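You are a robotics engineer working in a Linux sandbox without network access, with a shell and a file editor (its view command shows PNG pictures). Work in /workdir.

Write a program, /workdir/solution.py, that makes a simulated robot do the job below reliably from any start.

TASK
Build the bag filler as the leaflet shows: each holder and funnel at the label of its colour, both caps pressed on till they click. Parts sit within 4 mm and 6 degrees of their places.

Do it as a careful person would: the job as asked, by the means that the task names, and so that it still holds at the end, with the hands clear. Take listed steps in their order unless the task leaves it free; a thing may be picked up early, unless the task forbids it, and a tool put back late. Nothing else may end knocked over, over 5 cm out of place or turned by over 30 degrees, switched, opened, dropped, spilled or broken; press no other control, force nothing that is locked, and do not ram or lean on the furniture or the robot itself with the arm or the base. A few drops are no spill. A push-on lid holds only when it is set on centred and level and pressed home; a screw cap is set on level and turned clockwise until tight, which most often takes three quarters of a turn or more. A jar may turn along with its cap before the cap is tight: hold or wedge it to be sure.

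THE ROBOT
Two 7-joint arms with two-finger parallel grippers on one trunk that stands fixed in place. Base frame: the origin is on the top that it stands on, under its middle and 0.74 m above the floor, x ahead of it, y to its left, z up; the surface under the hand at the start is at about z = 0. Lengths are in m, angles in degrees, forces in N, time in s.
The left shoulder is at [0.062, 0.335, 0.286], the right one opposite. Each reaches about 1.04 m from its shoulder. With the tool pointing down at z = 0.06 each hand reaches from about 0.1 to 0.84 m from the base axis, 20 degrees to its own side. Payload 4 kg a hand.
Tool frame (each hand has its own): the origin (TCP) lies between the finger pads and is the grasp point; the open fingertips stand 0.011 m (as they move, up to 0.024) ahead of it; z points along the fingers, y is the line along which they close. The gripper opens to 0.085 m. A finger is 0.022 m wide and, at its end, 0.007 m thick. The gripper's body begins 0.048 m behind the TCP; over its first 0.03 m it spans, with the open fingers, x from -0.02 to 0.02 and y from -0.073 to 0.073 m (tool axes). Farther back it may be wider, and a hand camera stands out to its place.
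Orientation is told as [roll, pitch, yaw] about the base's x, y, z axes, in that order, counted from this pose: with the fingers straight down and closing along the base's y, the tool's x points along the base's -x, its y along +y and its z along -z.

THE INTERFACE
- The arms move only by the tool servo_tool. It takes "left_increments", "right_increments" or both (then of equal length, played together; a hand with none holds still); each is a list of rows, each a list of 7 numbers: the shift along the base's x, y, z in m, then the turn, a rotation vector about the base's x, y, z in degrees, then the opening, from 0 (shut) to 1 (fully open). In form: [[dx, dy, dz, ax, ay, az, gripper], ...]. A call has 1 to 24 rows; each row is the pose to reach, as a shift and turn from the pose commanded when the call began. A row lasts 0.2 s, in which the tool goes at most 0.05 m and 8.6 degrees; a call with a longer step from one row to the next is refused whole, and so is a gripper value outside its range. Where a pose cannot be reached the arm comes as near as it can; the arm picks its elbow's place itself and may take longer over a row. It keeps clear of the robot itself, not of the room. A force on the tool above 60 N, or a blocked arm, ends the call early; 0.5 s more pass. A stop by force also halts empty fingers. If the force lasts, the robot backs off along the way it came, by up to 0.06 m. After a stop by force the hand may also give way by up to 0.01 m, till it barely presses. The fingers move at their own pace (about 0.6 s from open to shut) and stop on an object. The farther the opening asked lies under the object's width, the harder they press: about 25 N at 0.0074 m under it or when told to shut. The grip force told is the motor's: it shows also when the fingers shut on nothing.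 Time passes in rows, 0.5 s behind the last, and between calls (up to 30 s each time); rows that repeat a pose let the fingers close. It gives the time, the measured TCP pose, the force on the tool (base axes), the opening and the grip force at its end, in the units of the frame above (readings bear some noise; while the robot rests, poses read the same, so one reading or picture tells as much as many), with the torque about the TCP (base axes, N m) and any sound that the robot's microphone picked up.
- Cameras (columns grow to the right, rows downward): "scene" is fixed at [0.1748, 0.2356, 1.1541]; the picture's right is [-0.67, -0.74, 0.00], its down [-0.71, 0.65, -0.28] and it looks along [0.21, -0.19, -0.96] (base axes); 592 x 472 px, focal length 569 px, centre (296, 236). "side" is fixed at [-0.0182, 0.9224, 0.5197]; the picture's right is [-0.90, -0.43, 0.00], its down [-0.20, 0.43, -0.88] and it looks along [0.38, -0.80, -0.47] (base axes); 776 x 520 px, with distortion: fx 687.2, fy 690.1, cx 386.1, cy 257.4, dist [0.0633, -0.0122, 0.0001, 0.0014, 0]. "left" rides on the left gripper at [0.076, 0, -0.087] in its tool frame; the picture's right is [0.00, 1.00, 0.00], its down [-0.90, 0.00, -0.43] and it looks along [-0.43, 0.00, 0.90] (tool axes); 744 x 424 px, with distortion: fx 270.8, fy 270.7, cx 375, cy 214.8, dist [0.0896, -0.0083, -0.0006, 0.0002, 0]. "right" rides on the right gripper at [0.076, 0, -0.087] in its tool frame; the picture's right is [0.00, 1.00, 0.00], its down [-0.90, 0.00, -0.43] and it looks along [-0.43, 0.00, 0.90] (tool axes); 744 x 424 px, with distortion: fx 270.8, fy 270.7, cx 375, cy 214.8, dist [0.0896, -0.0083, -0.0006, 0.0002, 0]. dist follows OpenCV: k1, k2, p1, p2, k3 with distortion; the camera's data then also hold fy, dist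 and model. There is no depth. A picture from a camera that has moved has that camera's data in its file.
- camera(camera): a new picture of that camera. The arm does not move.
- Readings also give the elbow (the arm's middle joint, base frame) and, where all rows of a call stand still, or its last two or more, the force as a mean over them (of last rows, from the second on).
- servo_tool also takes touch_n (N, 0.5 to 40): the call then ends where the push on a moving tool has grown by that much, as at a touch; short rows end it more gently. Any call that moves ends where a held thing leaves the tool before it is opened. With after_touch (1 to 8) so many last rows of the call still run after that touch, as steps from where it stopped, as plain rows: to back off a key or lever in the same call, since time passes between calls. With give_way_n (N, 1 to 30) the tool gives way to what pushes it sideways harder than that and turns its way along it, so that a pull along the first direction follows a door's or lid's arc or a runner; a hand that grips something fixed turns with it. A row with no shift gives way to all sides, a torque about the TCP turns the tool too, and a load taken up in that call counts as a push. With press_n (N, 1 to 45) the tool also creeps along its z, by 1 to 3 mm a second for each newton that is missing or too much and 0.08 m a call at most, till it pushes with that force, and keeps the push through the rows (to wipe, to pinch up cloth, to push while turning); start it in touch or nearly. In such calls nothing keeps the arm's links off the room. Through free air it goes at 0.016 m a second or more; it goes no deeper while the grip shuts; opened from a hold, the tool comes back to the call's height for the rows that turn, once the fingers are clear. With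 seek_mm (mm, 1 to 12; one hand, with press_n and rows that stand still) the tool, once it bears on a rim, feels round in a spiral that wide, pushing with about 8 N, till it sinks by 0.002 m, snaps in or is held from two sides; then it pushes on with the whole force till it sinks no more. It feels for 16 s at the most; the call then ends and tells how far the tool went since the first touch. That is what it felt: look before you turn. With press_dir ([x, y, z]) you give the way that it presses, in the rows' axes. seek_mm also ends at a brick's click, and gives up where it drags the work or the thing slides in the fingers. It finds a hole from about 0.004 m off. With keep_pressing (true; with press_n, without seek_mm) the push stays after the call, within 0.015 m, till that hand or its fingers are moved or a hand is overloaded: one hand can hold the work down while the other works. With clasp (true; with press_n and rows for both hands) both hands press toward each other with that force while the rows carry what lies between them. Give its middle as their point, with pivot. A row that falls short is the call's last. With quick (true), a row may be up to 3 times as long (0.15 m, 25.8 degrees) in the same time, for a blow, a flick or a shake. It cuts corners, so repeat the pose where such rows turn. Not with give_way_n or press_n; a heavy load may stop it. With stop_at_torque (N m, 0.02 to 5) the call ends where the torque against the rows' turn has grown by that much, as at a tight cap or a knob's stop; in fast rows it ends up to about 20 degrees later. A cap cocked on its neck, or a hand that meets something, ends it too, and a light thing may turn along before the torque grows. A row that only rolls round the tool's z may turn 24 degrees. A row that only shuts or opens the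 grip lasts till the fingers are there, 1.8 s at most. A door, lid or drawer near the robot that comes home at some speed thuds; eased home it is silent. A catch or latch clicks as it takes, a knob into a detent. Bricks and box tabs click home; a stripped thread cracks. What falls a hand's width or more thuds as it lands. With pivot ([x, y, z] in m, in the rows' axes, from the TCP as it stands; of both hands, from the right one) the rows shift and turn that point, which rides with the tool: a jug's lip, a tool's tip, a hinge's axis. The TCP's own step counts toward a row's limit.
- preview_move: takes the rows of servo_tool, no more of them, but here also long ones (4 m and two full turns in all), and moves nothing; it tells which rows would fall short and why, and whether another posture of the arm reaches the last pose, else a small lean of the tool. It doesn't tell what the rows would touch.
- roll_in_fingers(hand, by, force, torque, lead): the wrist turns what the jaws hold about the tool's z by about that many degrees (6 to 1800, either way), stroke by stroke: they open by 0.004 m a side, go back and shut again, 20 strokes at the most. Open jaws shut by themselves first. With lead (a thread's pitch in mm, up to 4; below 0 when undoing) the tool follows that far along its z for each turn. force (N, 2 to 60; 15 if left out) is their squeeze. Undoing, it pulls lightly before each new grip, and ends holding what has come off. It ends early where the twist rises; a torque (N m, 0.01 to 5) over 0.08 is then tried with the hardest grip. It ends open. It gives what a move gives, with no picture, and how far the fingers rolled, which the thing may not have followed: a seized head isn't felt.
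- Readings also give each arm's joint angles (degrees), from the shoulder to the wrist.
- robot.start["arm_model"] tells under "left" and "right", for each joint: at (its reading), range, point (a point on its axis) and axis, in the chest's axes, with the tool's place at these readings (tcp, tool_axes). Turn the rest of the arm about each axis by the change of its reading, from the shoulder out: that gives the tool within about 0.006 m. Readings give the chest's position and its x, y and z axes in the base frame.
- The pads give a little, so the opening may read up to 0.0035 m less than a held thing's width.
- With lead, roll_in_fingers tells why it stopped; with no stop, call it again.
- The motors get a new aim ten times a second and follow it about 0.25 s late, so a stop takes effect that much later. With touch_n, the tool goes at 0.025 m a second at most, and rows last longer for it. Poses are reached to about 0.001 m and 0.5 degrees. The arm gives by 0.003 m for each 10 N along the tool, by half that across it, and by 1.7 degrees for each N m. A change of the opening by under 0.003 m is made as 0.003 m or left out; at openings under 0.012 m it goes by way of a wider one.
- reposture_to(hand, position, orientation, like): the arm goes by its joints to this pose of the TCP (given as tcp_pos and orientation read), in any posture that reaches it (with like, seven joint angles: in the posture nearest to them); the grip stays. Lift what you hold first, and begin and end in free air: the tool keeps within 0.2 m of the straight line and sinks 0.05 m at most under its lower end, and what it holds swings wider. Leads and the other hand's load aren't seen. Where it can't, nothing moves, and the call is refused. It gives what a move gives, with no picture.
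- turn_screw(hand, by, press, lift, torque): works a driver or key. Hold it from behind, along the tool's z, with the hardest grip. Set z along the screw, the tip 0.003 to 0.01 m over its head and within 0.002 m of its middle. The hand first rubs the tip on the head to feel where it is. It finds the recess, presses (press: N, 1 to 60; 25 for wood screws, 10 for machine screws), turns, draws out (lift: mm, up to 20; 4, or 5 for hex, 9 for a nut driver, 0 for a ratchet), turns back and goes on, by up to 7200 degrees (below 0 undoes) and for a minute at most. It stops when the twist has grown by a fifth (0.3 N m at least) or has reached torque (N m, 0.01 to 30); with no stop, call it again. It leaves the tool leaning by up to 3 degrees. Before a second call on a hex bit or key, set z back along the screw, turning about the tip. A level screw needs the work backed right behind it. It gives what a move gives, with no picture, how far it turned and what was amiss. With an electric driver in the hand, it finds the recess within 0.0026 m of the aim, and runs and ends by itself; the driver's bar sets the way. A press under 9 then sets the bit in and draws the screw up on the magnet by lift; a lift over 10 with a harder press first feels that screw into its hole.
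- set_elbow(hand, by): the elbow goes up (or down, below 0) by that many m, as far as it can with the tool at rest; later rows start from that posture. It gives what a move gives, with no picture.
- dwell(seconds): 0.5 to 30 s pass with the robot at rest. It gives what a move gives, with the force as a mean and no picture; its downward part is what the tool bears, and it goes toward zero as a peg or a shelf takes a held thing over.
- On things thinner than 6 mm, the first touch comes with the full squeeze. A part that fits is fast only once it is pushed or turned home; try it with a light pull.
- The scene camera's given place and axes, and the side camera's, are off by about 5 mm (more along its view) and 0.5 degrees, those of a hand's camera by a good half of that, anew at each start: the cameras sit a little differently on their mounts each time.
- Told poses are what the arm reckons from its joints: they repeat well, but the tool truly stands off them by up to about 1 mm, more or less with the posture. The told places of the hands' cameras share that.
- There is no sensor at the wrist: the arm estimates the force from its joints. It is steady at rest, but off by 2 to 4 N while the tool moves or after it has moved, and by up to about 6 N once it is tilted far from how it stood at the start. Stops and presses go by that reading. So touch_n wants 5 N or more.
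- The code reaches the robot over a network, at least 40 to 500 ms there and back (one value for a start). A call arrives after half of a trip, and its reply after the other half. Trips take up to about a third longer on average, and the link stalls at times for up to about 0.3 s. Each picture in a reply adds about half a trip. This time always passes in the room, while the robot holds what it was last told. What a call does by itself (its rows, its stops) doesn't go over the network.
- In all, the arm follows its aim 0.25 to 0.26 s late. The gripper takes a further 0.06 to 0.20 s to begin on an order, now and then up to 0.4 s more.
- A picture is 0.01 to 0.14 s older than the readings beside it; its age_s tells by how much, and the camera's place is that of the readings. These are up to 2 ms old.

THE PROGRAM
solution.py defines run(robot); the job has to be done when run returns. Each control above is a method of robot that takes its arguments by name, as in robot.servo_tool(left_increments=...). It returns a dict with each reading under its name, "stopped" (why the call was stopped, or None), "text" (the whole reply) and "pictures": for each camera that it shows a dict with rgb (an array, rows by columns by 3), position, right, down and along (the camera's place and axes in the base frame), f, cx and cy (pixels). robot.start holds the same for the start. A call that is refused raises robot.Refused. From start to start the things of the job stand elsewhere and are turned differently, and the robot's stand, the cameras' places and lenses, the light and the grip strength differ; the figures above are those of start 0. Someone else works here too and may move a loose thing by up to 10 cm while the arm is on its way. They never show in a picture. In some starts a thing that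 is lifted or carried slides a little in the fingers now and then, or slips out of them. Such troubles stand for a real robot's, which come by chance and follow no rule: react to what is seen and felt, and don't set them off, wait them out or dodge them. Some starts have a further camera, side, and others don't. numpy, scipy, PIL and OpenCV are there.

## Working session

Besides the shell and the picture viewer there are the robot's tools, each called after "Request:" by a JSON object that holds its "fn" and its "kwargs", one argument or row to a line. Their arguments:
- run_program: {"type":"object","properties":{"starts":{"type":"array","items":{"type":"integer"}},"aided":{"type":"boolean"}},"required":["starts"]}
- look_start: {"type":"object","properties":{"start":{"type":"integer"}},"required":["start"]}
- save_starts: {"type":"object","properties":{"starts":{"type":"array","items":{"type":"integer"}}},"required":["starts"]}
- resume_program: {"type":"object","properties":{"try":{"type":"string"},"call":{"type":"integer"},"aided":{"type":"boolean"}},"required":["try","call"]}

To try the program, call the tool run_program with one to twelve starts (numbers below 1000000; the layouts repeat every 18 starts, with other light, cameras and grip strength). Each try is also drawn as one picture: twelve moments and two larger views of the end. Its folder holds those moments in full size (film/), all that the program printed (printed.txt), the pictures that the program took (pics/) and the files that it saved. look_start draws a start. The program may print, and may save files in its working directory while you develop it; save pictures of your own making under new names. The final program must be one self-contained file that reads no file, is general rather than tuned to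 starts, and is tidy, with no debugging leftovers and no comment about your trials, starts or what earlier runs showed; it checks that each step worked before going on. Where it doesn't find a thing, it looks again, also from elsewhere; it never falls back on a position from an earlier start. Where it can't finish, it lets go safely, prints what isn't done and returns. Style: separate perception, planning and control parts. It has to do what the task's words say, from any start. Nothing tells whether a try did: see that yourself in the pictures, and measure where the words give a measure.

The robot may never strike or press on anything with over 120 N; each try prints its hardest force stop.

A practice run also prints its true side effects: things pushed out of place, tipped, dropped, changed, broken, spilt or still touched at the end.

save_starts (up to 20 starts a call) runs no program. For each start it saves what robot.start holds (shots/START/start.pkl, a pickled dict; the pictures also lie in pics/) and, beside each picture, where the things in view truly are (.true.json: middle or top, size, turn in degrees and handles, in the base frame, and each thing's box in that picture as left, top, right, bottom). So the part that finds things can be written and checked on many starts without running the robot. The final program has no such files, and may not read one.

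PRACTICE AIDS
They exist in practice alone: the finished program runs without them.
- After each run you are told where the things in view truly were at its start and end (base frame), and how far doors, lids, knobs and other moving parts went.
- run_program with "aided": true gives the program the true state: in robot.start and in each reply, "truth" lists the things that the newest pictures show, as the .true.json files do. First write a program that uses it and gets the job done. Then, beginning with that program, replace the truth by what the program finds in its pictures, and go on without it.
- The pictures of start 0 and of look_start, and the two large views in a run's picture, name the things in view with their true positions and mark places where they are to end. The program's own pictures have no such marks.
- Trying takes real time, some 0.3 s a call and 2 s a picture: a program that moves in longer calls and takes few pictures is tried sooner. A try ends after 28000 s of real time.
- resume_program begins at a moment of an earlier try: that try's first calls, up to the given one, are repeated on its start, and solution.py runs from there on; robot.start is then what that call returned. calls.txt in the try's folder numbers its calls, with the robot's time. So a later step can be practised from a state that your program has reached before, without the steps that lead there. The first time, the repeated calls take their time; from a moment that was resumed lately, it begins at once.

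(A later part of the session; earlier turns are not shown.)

Request:
{"fn": "run_program", "kwargs": {
  "starts": [71,72,73,74,75,76]
}}

```text
start 71: the program ran to its end; ended at 1604 s after 689 calls; force stops 0; side effects: none; picture: runs/041_start71/film.png
truly, at the start (base frame, m): filler base middle [0.387, 0.106, 0.013], turned -69.0 degrees; upright middle [0.42, 0.525, 0.078], turned -90.0 degrees; upright middle [0.42, 0.45, 0.078], turned -90.0 degrees; funnel deck middle [0.35, 0.345, 0.021], turned 0.0 degrees; red bag holder middle [0.21, -0.308, 0.034], turned -30.0 degrees; red funnel middle [0.55, -0.25, 0.023], turned 129.0 degrees; stopper middle [0.287, -0.232, 0.047], turned -85.0 degrees; yellow bag holder middle [0.203, -0.146, 0.034], turned -67.0 degrees; yellow funnel middle [0.502, -0.35, 0.05], turned -38.0 degrees; stopper middle [0.383, -0.297, 0.047], turned -109.0 degrees; green bag holder middle [0.24, -0.23, 0.034], turned -90.0 degrees; green funnel middle [0.466, -0.124, 0.05], turned 8.0 degrees; stopper middle [0.328, -0.379, 0.039], turned -112.0 degrees; locking cap middle [0.436, 0.562, 0.018], turned 133.0 degrees; locking cap middle [0.416, 0.491, 0.018], turned -148.0 degrees; filler leaflet middle [0.62, 0.1, 0.133], turned -90.0 degrees
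truly, at the end (base frame, m): filler base middle [0.387, 0.106, 0.013], turned -69.0 degrees; upright middle [0.437, -0.023, 0.076], turned -69.0 degrees; upright middle [0.337, 0.235, 0.076], turned -69.0 degrees; funnel deck middle [0.387, 0.106, 0.129], turned -69.0 degrees; red bag holder middle [0.357, 0.181, 0.044], turned -68.0 degrees; red funnel middle [0.358, 0.181, 0.132], turned 171.0 degrees; stopper middle [0.417, 0.031, 0.16], turned -61.0 degrees; yellow bag holder middle [0.387, 0.106, 0.044], turned -69.0 degrees; yellow funnel middle [0.387, 0.106, 0.132], turned 12.0 degrees; stopper middle [0.388, 0.106, 0.16], turned -89.0 degrees; green bag holder middle [0.416, 0.032, 0.044], turned -69.0 degrees; green funnel middle [0.417, 0.031, 0.132], turned 15.0 degrees; stopper middle [0.357, 0.181, 0.16], turned 43.0 degrees; locking cap middle [0.437, -0.023, 0.145], turned 22.0 degrees; locking cap middle [0.337, 0.235, 0.145], turned 109.0 degrees; funnel board middle [0.35, -0.23, 0.012], turned -90.0 degrees
The bag filler is built.

start 72: the program ran to its end; ended at 1416 s after 658 calls; force stops 0; side effects: none; picture: runs/041_start72/film.png
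truly, at the start (base frame, m): filler base middle [0.311, 0.022, 0.013], turned -154.0 degrees; upright middle [0.429, 0.523, 0.078], turned -87.0 degrees; upright middle [0.433, 0.448, 0.078], turned -87.0 degrees; funnel deck middle [0.369, 0.339, 0.021], turned 3.0 degrees; red bag holder middle [0.178, -0.361, 0.032], turned 162.0 degrees; red funnel middle [0.445, -0.28, 0.05], turned -90.0 degrees; stopper middle [0.371, -0.22, 0.047], turned 149.0 degrees; yellow bag holder middle [0.268, -0.153, 0.034], turned 94.0 degrees; yellow funnel middle [0.474, -0.411, 0.05], turned -32.0 degrees; stopper middle [0.377, -0.401, 0.047], turned 105.0 degrees; green bag holder middle [0.177, -0.281, 0.032], turned -143.0 degrees; green funnel middle [0.46, -0.147, 0.05], turned -177.0 degrees; stopper middle [0.292, -0.382, 0.047], turned 25.0 degrees; locking cap middle [0.181, 0.417, 0.01], turned -152.0 degrees; locking cap middle [0.325, 0.446, 0.018], turned 8.0 degrees; filler leaflet middle [0.62, 0.05, 0.133], turned -90.0 degrees
truly, at the end (base frame, m): filler base middle [0.311, 0.022, 0.013], turned -154.0 degrees; upright middle [0.187, -0.038, 0.076], turned -154.0 degrees; upright middle [0.436, 0.081, 0.076], turned -154.0 degrees; funnel deck middle [0.312, 0.021, 0.129], turned 26.0 degrees; red bag holder middle [0.384, 0.056, 0.044], turned 26.0 degrees; red funnel middle [0.385, 0.056, 0.132], turned -42.0 degrees; stopper middle [0.241, -0.014, 0.16], turned 146.0 degrees; yellow bag holder middle [0.312, 0.022, 0.044], turned 26.0 degrees; yellow funnel middle [0.313, 0.022, 0.132], turned 38.0 degrees; stopper middle [0.384, 0.056, 0.16], turned 177.0 degrees; green bag holder middle [0.239, -0.014, 0.044], turned -154.0 degrees; green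 funnel middle [0.241, -0.014, 0.132], turned 165.0 degrees; stopper middle [0.313, 0.022, 0.16], turned 99.0 degrees; locking cap middle [0.187, -0.038, 0.144], turned 120.0 degrees; locking cap middle [0.436, 0.081, 0.144], turned -58.0 degrees; funnel board middle [0.35, -0.28, 0.012], turned -90.0 degrees
The bag filler is built.

start 73: the program ran to its end; ended at 1268 s after 562 calls; force stops 0; side effects: none; picture: runs/041_start73/film.png
truly, at the start (base frame, m): filler base middle [0.284, 0.156, 0.013], turned 34.0 degrees; upright middle [0.385, 0.581, 0.078], turned -83.0 degrees; upright middle [0.393, 0.506, 0.078], turned -83.0 degrees; funnel deck middle [0.336, 0.394, 0.021], turned 7.0 degrees; red bag holder middle [0.193, -0.261, 0.034], turned -113.0 degrees; red funnel middle [0.432, -0.172, 0.05], turned -90.0 degrees; stopper middle [0.415, -0.237, 0.047], turned -36.0 degrees; yellow bag holder middle [0.264, -0.046, 0.034], turned 25.0 degrees; yellow funnel middle [0.321, -0.305, 0.05], turned 42.0 degrees; stopper middle [0.491, -0.322, 0.039], turned -127.0 degrees; green bag holder middle [0.218, -0.157, 0.034], turned -47.0 degrees; green funnel middle [0.439, -0.044, 0.05], turned 126.0 degrees; stopper middle [0.497, -0.122, 0.047], turned -148.0 degrees; locking cap middle [0.224, 0.598, 0.018], turned -47.0 degrees; locking cap middle [0.191, 0.516, 0.018], turned 112.0 degrees; funnel board middle [0.337, -0.172, 0.012], turned -90.0 degrees
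truly, at the end (base frame, m): filler base middle [0.284, 0.156, 0.013], turned 34.0 degrees; upright middle [0.17, 0.078, 0.076], turned -146.0 degrees; upright middle [0.399, 0.234, 0.076], turned -146.0 degrees; funnel deck middle [0.285, 0.156, 0.129], turned 34.0 degrees; red bag holder middle [0.219, 0.111, 0.044], turned 34.0 degrees; red funnel middle [0.219, 0.11, 0.132], turned -86.0 degrees; stopper middle [0.219, 0.111, 0.16], turned 11.0 degrees; yellow bag holder middle [0.285, 0.156, 0.044], turned 34.0 degrees; yellow funnel middle [0.285, 0.156, 0.132], turned 107.0 degrees; stopper middle [0.351, 0.201, 0.16], turned -63.0 degrees; green bag holder middle [0.351, 0.202, 0.044], turned 34.0 degrees; green funnel middle [0.352, 0.2, 0.132], turned 145.0 degrees; stopper middle [0.286, 0.155, 0.16], turned -144.0 degrees; locking cap middle [0.17, 0.078, 0.145], turned -174.0 degrees; locking cap middle [0.399, 0.234, 0.144], turned 48.0 degrees; filler frame board middle [0.326, 0.479, 0.011], turned -83.0 degrees
The bag filler is built.

start 74: the program ran to its end; ended at 2261 s after 989 calls; force stops 0; side effects: none; picture: runs/041_start74/film.png
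truly, at the start (base frame, m): filler base middle [0.309, 0.108, 0.013], turned -95.0 degrees; upright middle [0.37, 0.525, 0.078], turned -90.0 degrees; upright middle [0.37, 0.45, 0.078], turned -90.0 degrees; funnel deck middle [0.3, 0.345, 0.021], turned 0.0 degrees; red bag holder middle [0.227, -0.323, 0.034], turned 171.0 degrees; red funnel middle [0.395, -0.23, 0.05], turned -90.0 degrees; stopper middle [0.231, -0.108, 0.047], turned -157.0 degrees; yellow bag holder middle [0.153, -0.125, 0.034], turned -45.0 degrees; yellow funnel middle [0.42, -0.347, 0.05], turned 96.0 degrees; stopper middle [0.529, -0.209, 0.013], turned 126.0 degrees; green bag holder middle [0.172, -0.247, 0.034], turned -161.0 degrees; green funnel middle [0.395, -0.142, 0.05], turned -90.0 degrees; stopper middle [0.308, -0.305, 0.047], turned 157.0 degrees; locking cap middle [0.189, 0.576, 0.013], turned 84.0 degrees; locking cap middle [0.32, 0.491, 0.018], turned 97.0 degrees; filler leaflet middle [0.57, 0.1, 0.133], turned -90.0 degrees
truly, at the end (base frame, m): filler base middle [0.309, 0.108, 0.013], turned -95.0 degrees; upright middle [0.297, -0.03, 0.076], turned -95.0 degrees; upright middle [0.321, 0.245, 0.076], turned -95.0 degrees; funnel deck middle [0.31, 0.107, 0.129], turned -95.0 degrees; red bag holder middle [0.316, 0.187, 0.044], turned -95.0 degrees; red funnel middle [0.317, 0.187, 0.132], turned -35.0 degrees; stopper middle [0.303, 0.028, 0.16], turned -132.0 degrees; yellow bag holder middle [0.309, 0.107, 0.044], turned -95.0 degrees; yellow funnel middle [0.31, 0.108, 0.132], turned 161.0 degrees; stopper middle [0.317, 0.187, 0.16], turned 138.0 degrees; green bag holder middle [0.302, 0.029, 0.044], turned 85.0 degrees; green funnel middle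 [0.304, 0.028, 0.132], turned -64.0 degrees; stopper middle [0.31, 0.109, 0.16], turned -136.0 degrees; locking cap middle [0.297, -0.03, 0.144], turned -50.0 degrees; locking cap middle [0.32, 0.245, 0.145], turned 56.0 degrees; filler frame board middle [0.3, 0.43, 0.011], turned -90.0 degrees
Setback: the upright has slipped out of the left hand.
Setback: the left arm has met something.
Setback: the funnel has slipped out of the right hand.
Setback: the funnel has slipped out of the right hand.
The bag filler is built.

start 75: the program ran to its end; ended at 1653 s after 732 calls; force stops 0; side effects: none; picture: runs/041_start75/film.png
truly, at the start (base frame, m): filler base middle [0.288, 0.03, 0.013], turned -172.0 degrees; upright middle [0.377, 0.477, 0.078], turned -85.0 degrees; upright middle [0.384, 0.403, 0.078], turned -85.0 degrees; funnel deck middle [0.324, 0.292, 0.021], turned 5.0 degrees; red bag holder middle [0.191, -0.335, 0.034], turned 23.0 degrees; red funnel middle [0.486, -0.236, 0.05], turned -126.0 degrees; stopper middle [0.272, -0.152, 0.047], turned -3.0 degrees; yellow bag holder middle [0.212, -0.167, 0.034], turned -86.0 degrees; yellow funnel middle [0.48, -0.34, 0.05], turned -12.0 degrees; stopper middle [0.405, -0.319, 0.047], turned -114.0 degrees; green bag holder middle [0.231, -0.24, 0.034], turned 76.0 degrees; green funnel middle [0.368, -0.153, 0.05], turned 108.0 degrees; stopper middle [0.218, -0.464, 0.013], turned 37.0 degrees; locking cap middle [0.208, 0.491, 0.018], turned -160.0 degrees; locking cap middle [0.19, 0.406, 0.018], turned -13.0 degrees; filler leaflet middle [0.612, 0.086, 0.133], turned -89.0 degrees
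truly, at the end (base frame, m): filler base middle [0.288, 0.03, 0.013], turned -172.0 degrees; upright middle [0.151, 0.01, 0.076], turned -172.0 degrees; upright middle [0.424, 0.05, 0.076], turned -172.0 degrees; funnel deck middle [0.288, 0.03, 0.129], turned 8.0 degrees; red bag holder middle [0.367, 0.042, 0.044], turned 8.0 degrees; red funnel middle [0.367, 0.042, 0.132], turned -90.0 degrees; stopper middle [0.209, 0.019, 0.16], turned 23.0 degrees; yellow bag holder middle [0.288, 0.03, 0.044], turned -172.0 degrees; yellow funnel middle [0.288, 0.03, 0.132], turned 38.0 degrees; stopper middle [0.287, 0.03, 0.16], turned 61.0 degrees; green bag holder middle [0.208, 0.018, 0.044], turned -172.0 degrees; green funnel middle [0.209, 0.019, 0.132], turned 147.0 degrees; stopper middle [0.367, 0.042, 0.16], turned 91.0 degrees; locking cap middle [0.424, 0.05, 0.144], turned 117.0 degrees; locking cap middle [0.151, 0.01, 0.145], turned 127.0 degrees; funnel board middle [0.327, -0.248, 0.012], turned -86.0 degrees
Setback: the deck has slipped out of the left hand.
Setback: the deck has slipped out of the right hand.
Setback: the stopper has slipped out of the right hand.
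Setback: the stopper has slipped out of the right hand.
The bag filler is built.

start 76: the program ran to its end; ended at 1429 s after 634 calls; force stops 0; side effects: none; picture: runs/041_start76/film.png
truly, at the start (base frame, m): filler base middle [0.297, 0.222, 0.013], turned 34.0 degrees; upright middle [0.406, 0.673, 0.078], turned -91.0 degrees; upright middle [0.405, 0.598, 0.078], turned -91.0 degrees; funnel deck middle [0.333, 0.494, 0.021], turned -1.0 degrees; red bag holder middle [0.251, -0.277, 0.032], turned 17.0 degrees; red funnel middle [0.445, -0.13, 0.05], turned -90.0 degrees; stopper middle [0.377, -0.198, 0.047], turned 37.0 degrees; yellow bag holder middle [0.215, -0.058, 0.034], turned 163.0 degrees; yellow funnel middle [0.455, -0.26, 0.05], turned 4.0 degrees; stopper middle [0.114, -0.136, 0.013], turned 97.0 degrees; green bag holder middle [0.288, -0.148, 0.034], turned 54.0 degrees; green funnel middle [0.417, -0.045, 0.05], turned -113.0 degrees; stopper middle [0.526, -0.095, 0.039], turned -8.0 degrees; locking cap middle [0.316, 0.621, 0.018], turned -173.0 degrees; locking cap middle [0.328, 0.563, 0.018], turned -136.0 degrees; funnel board middle [0.35, -0.13, 0.012], turned -90.0 degrees
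truly, at the end (base frame, m): filler base middle [0.297, 0.222, 0.013], turned 34.0 degrees; upright middle [0.183, 0.145, 0.076], turned -146.0 degrees; upright middle [0.412, 0.3, 0.076], turned -146.0 degrees; funnel deck middle [0.297, 0.222, 0.129], turned 34.0 degrees; red bag holder middle [0.231, 0.178, 0.044], turned 34.0 degrees; red funnel middle [0.232, 0.177, 0.132], turned -87.0 degrees; stopper middle [0.232, 0.177, 0.16], turned 57.0 degrees; yellow bag holder middle [0.297, 0.221, 0.044], turned -146.0 degrees; yellow funnel middle [0.298, 0.222, 0.132], turned 50.0 degrees; stopper middle [0.363, 0.268, 0.16], turned 4.0 degrees; green bag holder middle [0.364, 0.267, 0.044], turned -146.0 degrees; green funnel middle [0.363, 0.268, 0.132], turned -74.0 degrees; stopper middle [0.299, 0.223, 0.16], turned 12.0 degrees; locking cap middle [0.183, 0.145, 0.144], turned 79.0 degrees; locking cap middle [0.412, 0.3, 0.144], turned 176.0 degrees; filler frame board middle [0.335, 0.579, 0.011], turned -91.0 degrees
Setback: the holder has slipped out of the right hand.
The bag filler is built.
```

```bash
cd /workdir && cmp solution.py /tmp/final_c.py && echo same && wc -l solution.py
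```

```text
same
2791 solution.py
```

Request:
{"fn": "run_program", "kwargs": {
  "starts": [77,78,79,80,81,82]
}}

```text
start 77: the program ran to its end; ended at 1760 s after 831 calls; force stops 0; side effects: none; picture: runs/042_start77/film.png
truly, at the start (base frame, m): filler base middle [0.351, 0.056, 0.013], turned -90.0 degrees; upright middle [0.446, 0.523, 0.078], turned -88.0 degrees; upright middle [0.448, 0.448, 0.078], turned -88.0 degrees; funnel deck middle [0.381, 0.341, 0.021], turned 2.0 degrees; red bag holder middle [0.295, -0.458, 0.018], turned 178.0 degrees; red funnel middle [0.445, -0.28, 0.05], turned -90.0 degrees; stopper middle [0.365, -0.275, 0.047], turned -74.0 degrees; yellow bag holder middle [0.306, -0.16, 0.034], turned -40.0 degrees; yellow funnel middle [0.454, -0.455, 0.023], turned 13.0 degrees; stopper middle [0.31, -0.26, 0.047], turned 2.0 degrees; green bag holder middle [0.226, -0.286, 0.034], turned -135.0 degrees; green funnel middle [0.47, -0.17, 0.05], turned 162.0 degrees; stopper middle [0.299, -0.362, 0.047], turned 149.0 degrees; locking cap middle [0.374, 0.472, 0.018], turned 98.0 degrees; locking cap middle [0.33, 0.44, 0.018], turned -88.0 degrees; filler leaflet middle [0.62, 0.05, 0.133], turned -90.0 degrees
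truly, at the end (base frame, m): filler base middle [0.351, 0.056, 0.013], turned -90.0 degrees; upright middle [0.353, -0.082, 0.076], turned -90.0 degrees; upright middle [0.351, 0.194, 0.076], turned -90.0 degrees; funnel deck middle [0.352, 0.056, 0.129], turned -90.0 degrees; red bag holder middle [0.351, 0.136, 0.044], turned -89.0 degrees; red funnel middle [0.351, 0.136, 0.132], turned -44.0 degrees; stopper middle [0.352, 0.056, 0.16], turned -58.0 degrees; yellow bag holder middle [0.352, 0.056, 0.044], turned -89.0 degrees; yellow funnel middle [0.352, 0.056, 0.132], turned 121.0 degrees; stopper middle [0.352, -0.025, 0.16], turned 37.0 degrees; green bag holder middle [0.352, -0.024, 0.044], turned 90.0 degrees; green funnel middle [0.352, -0.024, 0.132], turned -170.0 degrees; stopper middle [0.351, 0.136, 0.16], turned -114.0 degrees; locking cap middle [0.353, -0.082, 0.145], turned 10.0 degrees; locking cap middle [0.351, 0.194, 0.145], turned -144.0 degrees; funnel board middle [0.35, -0.28, 0.012], turned -90.0 degrees
Setback: the holder has slipped out of the right hand.
Setback: the holder has slipped out of the right hand.
The bag filler is built.

start 78: the program ran to its end; ended at 2425 s after 942 calls; force stops 0; side effects: none; picture: runs/042_start78/film.png
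truly, at the start (base frame, m): filler base middle [0.29, 0.108, 0.013], turned -89.0 degrees; upright middle [0.393, 0.573, 0.078], turned -85.0 degrees; upright middle [0.4, 0.498, 0.078], turned -85.0 degrees; funnel deck middle [0.34, 0.387, 0.021], turned 5.0 degrees; red bag holder middle [0.174, -0.363, 0.031], turned 14.0 degrees; red funnel middle [0.468, -0.242, 0.05], turned -172.0 degrees; stopper middle [0.301, -0.159, 0.047], turned 156.0 degrees; yellow bag holder middle [0.233, -0.128, 0.034], turned -147.0 degrees; yellow funnel middle [0.31, -0.356, 0.05], turned -80.0 degrees; stopper middle [0.322, -0.288, 0.047], turned -75.0 degrees; green bag holder middle [0.177, -0.258, 0.032], turned -129.0 degrees; green funnel middle [0.451, -0.099, 0.05], turned 0.0 degrees; stopper middle [0.384, -0.153, 0.047], turned 179.0 degrees; locking cap middle [0.32, 0.546, 0.018], turned 41.0 degrees; locking cap middle [0.373, 0.457, 0.018], turned -95.0 degrees; filler leaflet middle [0.62, 0.1, 0.133], turned -90.0 degrees
truly, at the end (base frame, m): filler base middle [0.29, 0.108, 0.013], turned -89.0 degrees; upright middle [0.292, -0.031, 0.076], turned -89.0 degrees; upright middle [0.288, 0.246, 0.076], turned -89.0 degrees; funnel deck middle [0.29, 0.108, 0.129], turned -89.0 degrees; red bag holder middle [0.288, 0.188, 0.044], turned -89.0 degrees; red funnel middle [0.289, 0.188, 0.132], turned -127.0 degrees; stopper middle [0.292, 0.029, 0.16], turned 178.0 degrees; yellow bag holder middle [0.289, 0.107, 0.044], turned -89.0 degrees; yellow funnel middle [0.291, 0.108, 0.132], turned -15.0 degrees; stopper middle [0.289, 0.188, 0.16], turned -29.0 degrees; green bag holder middle [0.292, 0.027, 0.044], turned -89.0 degrees; green funnel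 middle [0.292, 0.028, 0.132], turned 34.0 degrees; stopper middle [0.29, 0.107, 0.16], turned -146.0 degrees; locking cap middle [0.292, -0.031, 0.144], turned -46.0 degrees; locking cap middle [0.288, 0.246, 0.145], turned -136.0 degrees; filler frame board middle [0.332, 0.472, 0.011], turned -85.0 degrees
Setback: the funnel doesn't sit right in its place.
Setback: something near the stopper seems to have been moved.
The bag filler is built.

start 79: the program ran to its end; ended at 1536 s after 687 calls; force stops 0; side effects: none; picture: runs/042_start79/film.png
truly, at the start (base frame, m): filler base middle [0.27, 0.104, 0.013], turned -93.0 degrees; upright middle [0.365, 0.52, 0.078], turned -91.0 degrees; upright middle [0.364, 0.445, 0.078], turned -91.0 degrees; funnel deck middle [0.292, 0.341, 0.021], turned -1.0 degrees; red bag holder middle [0.223, -0.351, 0.034], turned 137.0 degrees; red funnel middle [0.446, -0.178, 0.05], turned 75.0 degrees; stopper middle [0.326, -0.215, 0.047], turned 12.0 degrees; yellow bag holder middle [0.198, -0.126, 0.034], turned -23.0 degrees; yellow funnel middle [0.381, -0.407, 0.023], turned -130.0 degrees; stopper middle [0.285, -0.098, 0.047], turned 0.0 degrees; green bag holder middle [0.212, -0.234, 0.034], turned -63.0 degrees; green funnel middle [0.415, -0.097, 0.05], turned 3.0 degrees; stopper middle [0.123, -0.195, 0.039], turned 167.0 degrees; locking cap middle [0.262, 0.576, 0.011], turned -175.0 degrees; locking cap middle [0.136, 0.503, 0.018], turned -36.0 degrees; filler leaflet middle [0.57, 0.1, 0.133], turned -90.0 degrees
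truly, at the end (base frame, m): filler base middle [0.27, 0.104, 0.013], turned -93.0 degrees; upright middle [0.263, -0.034, 0.076], turned -93.0 degrees; upright middle [0.278, 0.242, 0.076], turned -93.0 degrees; funnel deck middle [0.271, 0.104, 0.129], turned -93.0 degrees; red bag holder middle [0.275, 0.184, 0.044], turned -93.0 degrees; red funnel middle [0.276, 0.184, 0.132], turned 101.0 degrees; stopper middle [0.27, 0.105, 0.16], turned 22.0 degrees; yellow bag holder middle [0.27, 0.104, 0.044], turned -93.0 degrees; yellow funnel middle [0.271, 0.105, 0.132], turned -24.0 degrees; stopper middle [0.267, 0.025, 0.16], turned -9.0 degrees; green bag holder middle [0.266, 0.024, 0.044], turned 87.0 degrees; green funnel middle [0.267, 0.025, 0.132], turned 32.0 degrees; stopper middle [0.275, 0.183, 0.16], turned -153.0 degrees; locking cap middle [0.263, -0.034, 0.144], turned -39.0 degrees; locking cap middle [0.279, 0.242, 0.145], turned -128.0 degrees; filler frame board middle [0.294, 0.426, 0.011], turned -91.0 degrees
The bag filler is built.

start 80: the program ran to its end; ended at 1251 s after 576 calls; force stops 0; side effects: none; picture: runs/042_start80/film.png
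truly, at the start (base frame, m): filler base middle [0.321, 0.104, 0.013], turned -23.0 degrees; upright middle [0.511, 0.514, 0.078], turned -93.0 degrees; upright middle [0.507, 0.439, 0.078], turned -93.0 degrees; funnel deck middle [0.431, 0.338, 0.021], turned -3.0 degrees; red bag holder middle [0.239, -0.373, 0.034], turned -112.0 degrees; red funnel middle [0.437, -0.253, 0.05], turned -124.0 degrees; stopper middle [0.248, -0.31, 0.047], turned -177.0 degrees; yellow bag holder middle [0.222, -0.203, 0.034], turned 12.0 degrees; yellow funnel middle [0.411, -0.413, 0.05], turned -30.0 degrees; stopper middle [0.336, -0.312, 0.047], turned 32.0 degrees; green bag holder middle [0.2, -0.302, 0.034], turned -86.0 degrees; green funnel middle [0.332, -0.212, 0.05], turned 18.0 degrees; stopper middle [0.323, -0.4, 0.047], turned 20.0 degrees; locking cap middle [0.232, 0.427, 0.01], turned -43.0 degrees; locking cap middle [0.387, 0.456, 0.018], turned 26.0 degrees; filler leaflet middle [0.62, 0.05, 0.133], turned -90.0 degrees
truly, at the end (base frame, m): filler base middle [0.321, 0.104, 0.013], turned -23.0 degrees; upright middle [0.194, 0.158, 0.076], turned 157.0 degrees; upright middle [0.448, 0.05, 0.076], turned 157.0 degrees; funnel deck middle [0.322, 0.104, 0.129], turned -23.0 degrees; red bag holder middle [0.248, 0.136, 0.044], turned -23.0 degrees; red funnel middle [0.248, 0.136, 0.132], turned -65.0 degrees; stopper middle [0.323, 0.105, 0.16], turned -123.0 degrees; yellow bag holder middle [0.321, 0.104, 0.044], turned -23.0 degrees; yellow funnel middle [0.323, 0.105, 0.132], turned 21.0 degrees; stopper middle [0.395, 0.072, 0.16], turned 74.0 degrees; green bag holder middle [0.395, 0.073, 0.044], turned -23.0 degrees; green funnel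 middle [0.395, 0.073, 0.132], turned 38.0 degrees; stopper middle [0.248, 0.136, 0.16], turned 110.0 degrees; locking cap middle [0.195, 0.158, 0.145], turned -122.0 degrees; locking cap middle [0.448, 0.05, 0.144], turned -27.0 degrees; funnel board middle [0.31, -0.295, 0.012], turned -86.0 degrees
Setback: the funnel has slipped out of the right hand.
The bag filler is built.

start 81: the program ran to its end; ended at 1392 s after 554 calls; force stops 0; side effects: none; picture: runs/042_start81/film.png
truly, at the start (base frame, m): filler base middle [0.317, 0.277, 0.013], turned 6.0 degrees; upright middle [0.392, 0.616, 0.078], turned -103.0 degrees; upright middle [0.374, 0.543, 0.078], turned -103.0 degrees; funnel deck middle [0.282, 0.457, 0.021], turned -13.0 degrees; red bag holder middle [0.248, -0.183, 0.034], turned -97.0 degrees; red funnel middle [0.412, -0.068, 0.05], turned 22.0 degrees; stopper middle [0.183, -0.178, 0.047], turned 162.0 degrees; yellow bag holder middle [0.236, 0.027, 0.034], turned -92.0 degrees; yellow funnel middle [0.48, -0.191, 0.05], turned -150.0 degrees; stopper middle [0.277, -0.082, 0.047], turned 58.0 degrees; green bag holder middle [0.201, -0.08, 0.034], turned 43.0 degrees; green funnel middle [0.471, 0.054, 0.05], turned -103.0 degrees; stopper middle [0.301, -0.146, 0.047], turned -178.0 degrees; locking cap middle [0.233, 0.679, 0.018], turned 177.0 degrees; locking cap middle [0.262, 0.559, 0.018], turned -137.0 degrees; funnel board middle [0.343, -0.064, 0.012], turned -92.0 degrees
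truly, at the end (base frame, m): filler base middle [0.317, 0.277, 0.013], turned 6.0 degrees; upright middle [0.18, 0.263, 0.076], turned -174.0 degrees; upright middle [0.455, 0.292, 0.076], turned -174.0 degrees; funnel deck middle [0.317, 0.278, 0.129], turned 6.0 degrees; red bag holder middle [0.237, 0.269, 0.044], turned 6.0 degrees; red funnel middle [0.239, 0.27, 0.132], turned 71.0 degrees; stopper middle [0.397, 0.287, 0.16], turned -133.0 degrees; yellow bag holder middle [0.317, 0.277, 0.044], turned 6.0 degrees; yellow funnel middle [0.318, 0.278, 0.132], turned -99.0 degrees; stopper middle [0.239, 0.27, 0.16], turned 99.0 degrees; green bag holder middle [0.397, 0.285, 0.044], turned -174.0 degrees; green funnel middle [0.398, 0.286, 0.132], turned -83.0 degrees; stopper middle [0.318, 0.279, 0.16], turned -125.0 degrees; locking cap middle [0.455, 0.292, 0.144], turned 100.0 degrees; locking cap middle [0.18, 0.263, 0.144], turned 146.0 degrees; filler frame board middle [0.301, 0.54, 0.011], turned -103.0 degrees
Setback: the cap isn't between the fingers.
Setback: the funnel has slipped out of the left hand.
The bag filler is built.

start 82: the program ran to its end; ended at 2099 s after 961 calls; force stops 0; side effects: none; picture: runs/042_start82/film.png
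truly, at the start (base frame, m): filler base middle [0.236, 0.051, 0.013], turned -85.0 degrees; upright middle [0.368, 0.478, 0.078], turned -91.0 degrees; upright middle [0.366, 0.403, 0.078], turned -91.0 degrees; funnel deck middle [0.294, 0.3, 0.021], turned -1.0 degrees; red bag holder middle [0.169, -0.429, 0.032], turned -78.0 degrees; red funnel middle [0.395, -0.28, 0.05], turned -90.0 degrees; stopper middle [0.256, -0.219, 0.047], turned -126.0 degrees; yellow bag holder middle [0.174, -0.177, 0.034], turned -172.0 degrees; yellow funnel middle [0.358, -0.457, 0.023], turned 122.0 degrees; stopper middle [0.532, -0.327, 0.013], turned 128.0 degrees; green bag holder middle [0.18, -0.293, 0.034], turned 87.0 degrees; green funnel middle [0.352, -0.197, 0.05], turned 93.0 degrees; stopper middle [0.247, -0.35, 0.047], turned -48.0 degrees; locking cap middle [0.207, 0.52, 0.018], turned 82.0 degrees; locking cap middle [0.312, 0.42, 0.018], turned 1.0 degrees; filler leaflet middle [0.573, 0.028, 0.133], turned -90.0 degrees
truly, at the end (base frame, m): filler base middle [0.236, 0.051, 0.013], turned -85.0 degrees; upright middle [0.25, -0.086, 0.076], turned -85.0 degrees; upright middle [0.223, 0.188, 0.076], turned -85.0 degrees; funnel deck middle [0.237, 0.051, 0.129], turned 96.0 degrees; red bag holder middle [0.228, 0.131, 0.044], turned 96.0 degrees; red funnel middle [0.229, 0.132, 0.132], turned -40.0 degrees; stopper middle [0.245, -0.028, 0.16], turned -91.0 degrees; yellow bag holder middle [0.236, 0.051, 0.044], turned 95.0 degrees; yellow funnel middle [0.237, 0.052, 0.132], turned 20.0 degrees; stopper middle [0.228, 0.133, 0.16], turned 154.0 degrees; green bag holder middle [0.244, -0.028, 0.044], turned -84.0 degrees; green funnel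 middle [0.245, -0.028, 0.132], turned 133.0 degrees; stopper middle [0.236, 0.052, 0.16], turned 21.0 degrees; locking cap middle [0.25, -0.086, 0.144], turned -41.0 degrees; locking cap middle [0.223, 0.188, 0.144], turned -58.0 degrees; funnel board middle [0.3, -0.28, 0.012], turned -90.0 degrees
Setback: the holder has slipped out of the left hand.
Setback: the holder has slipped out of the right hand.
Setback: the stopper has slipped out of the right hand.
The bag filler is built.
```

```bash
cd /workdir && export OMP_NUM_THREADS=1; for d in runs/041_start7* runs/042_start*; do echo "== $d"; ls $d | tr '\n' ' '; echo; grep -ic "snap\|click" $d/calls.txt; cat $d/printed.txt; done; head -5 runs/042_start77/calls.txt; grep -n "snap" solution.py
```

```text
== runs/041_start71
calls.txt film film.png pics printed.txt solution.py 
0
The bag filler is built.
== runs/041_start72
calls.txt film film.png pics printed.txt solution.py 
0
The bag filler is built.
== runs/041_start73
calls.txt film film.png pics printed.txt solution.py 
0
The bag filler is built.
== runs/041_start74
calls.txt film film.png pics printed.txt solution.py 
0
Setback: the upright has slipped out of the left hand.
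Setback: the left arm has met something.
Setback: the funnel has slipped out of the right hand.
Setback: the funnel has slipped out of the right hand.
The bag filler is built.
== runs/041_start75
calls.txt film film.png pics printed.txt solution.py 
0
Setback: the deck has slipped out of the left hand.
Setback: the deck has slipped out of the right hand.
Setback: the stopper has slipped out of the right hand.
Setback: the stopper has slipped out of the right hand.
The bag filler is built.
== runs/041_start76
calls.txt film film.png pics printed.txt solution.py 
0
Setback: the holder has slipped out of the right hand.
The bag filler is built.
== runs/042_start77
calls.txt film film.png pics printed.txt solution.py 
0
Setback: the holder has slipped out of the right hand.
Setback: the holder has slipped out of the right hand.
The bag filler is built.
== runs/042_start78
calls.txt film film.png pics printed.txt solution.py 
0
Setback: the funnel doesn't sit right in its place.
Setback: something near the stopper seems to have been moved.
The bag filler is built.
== runs/042_start79
calls.txt film film.png pics printed.txt solution.py 
0
The bag filler is built.
== runs/042_start80
calls.txt film film.png pics printed.txt solution.py 
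0
Setback: the funnel has slipped out of the right hand.
The bag filler is built.
== runs/042_start81
calls.txt film film.png pics printed.txt solution.py 
0
Setback: the cap isn't between the fingers.
Setback: the funnel has slipped out of the left hand.
The bag filler is built.
== runs/042_start82
calls.txt film film.png pics printed.txt solution.py 
0
Setback: the holder has slipped out of the left hand.
Setback: the holder has slipped out of the right hand.
Setback: the stopper has slipped out of the right hand.
The bag filler is built.
1 0.2 s camera
2 0.3 s camera
3 2.3 s servo_tool
4 3.4 s reposture_to
5 4.4 s servo_tool
2213:        self.load, self.snapped, self.chance = None, False, np.random.default_rng(0)
2256:        self.snapped |= any(sound in str(reply.get("heard")) for sound in ("snap", "click"))
2676:        hand.snapped = False
2679:        if not hand.snapped:
2683:        return hand.snapped or abs(height) < 0.0025
```

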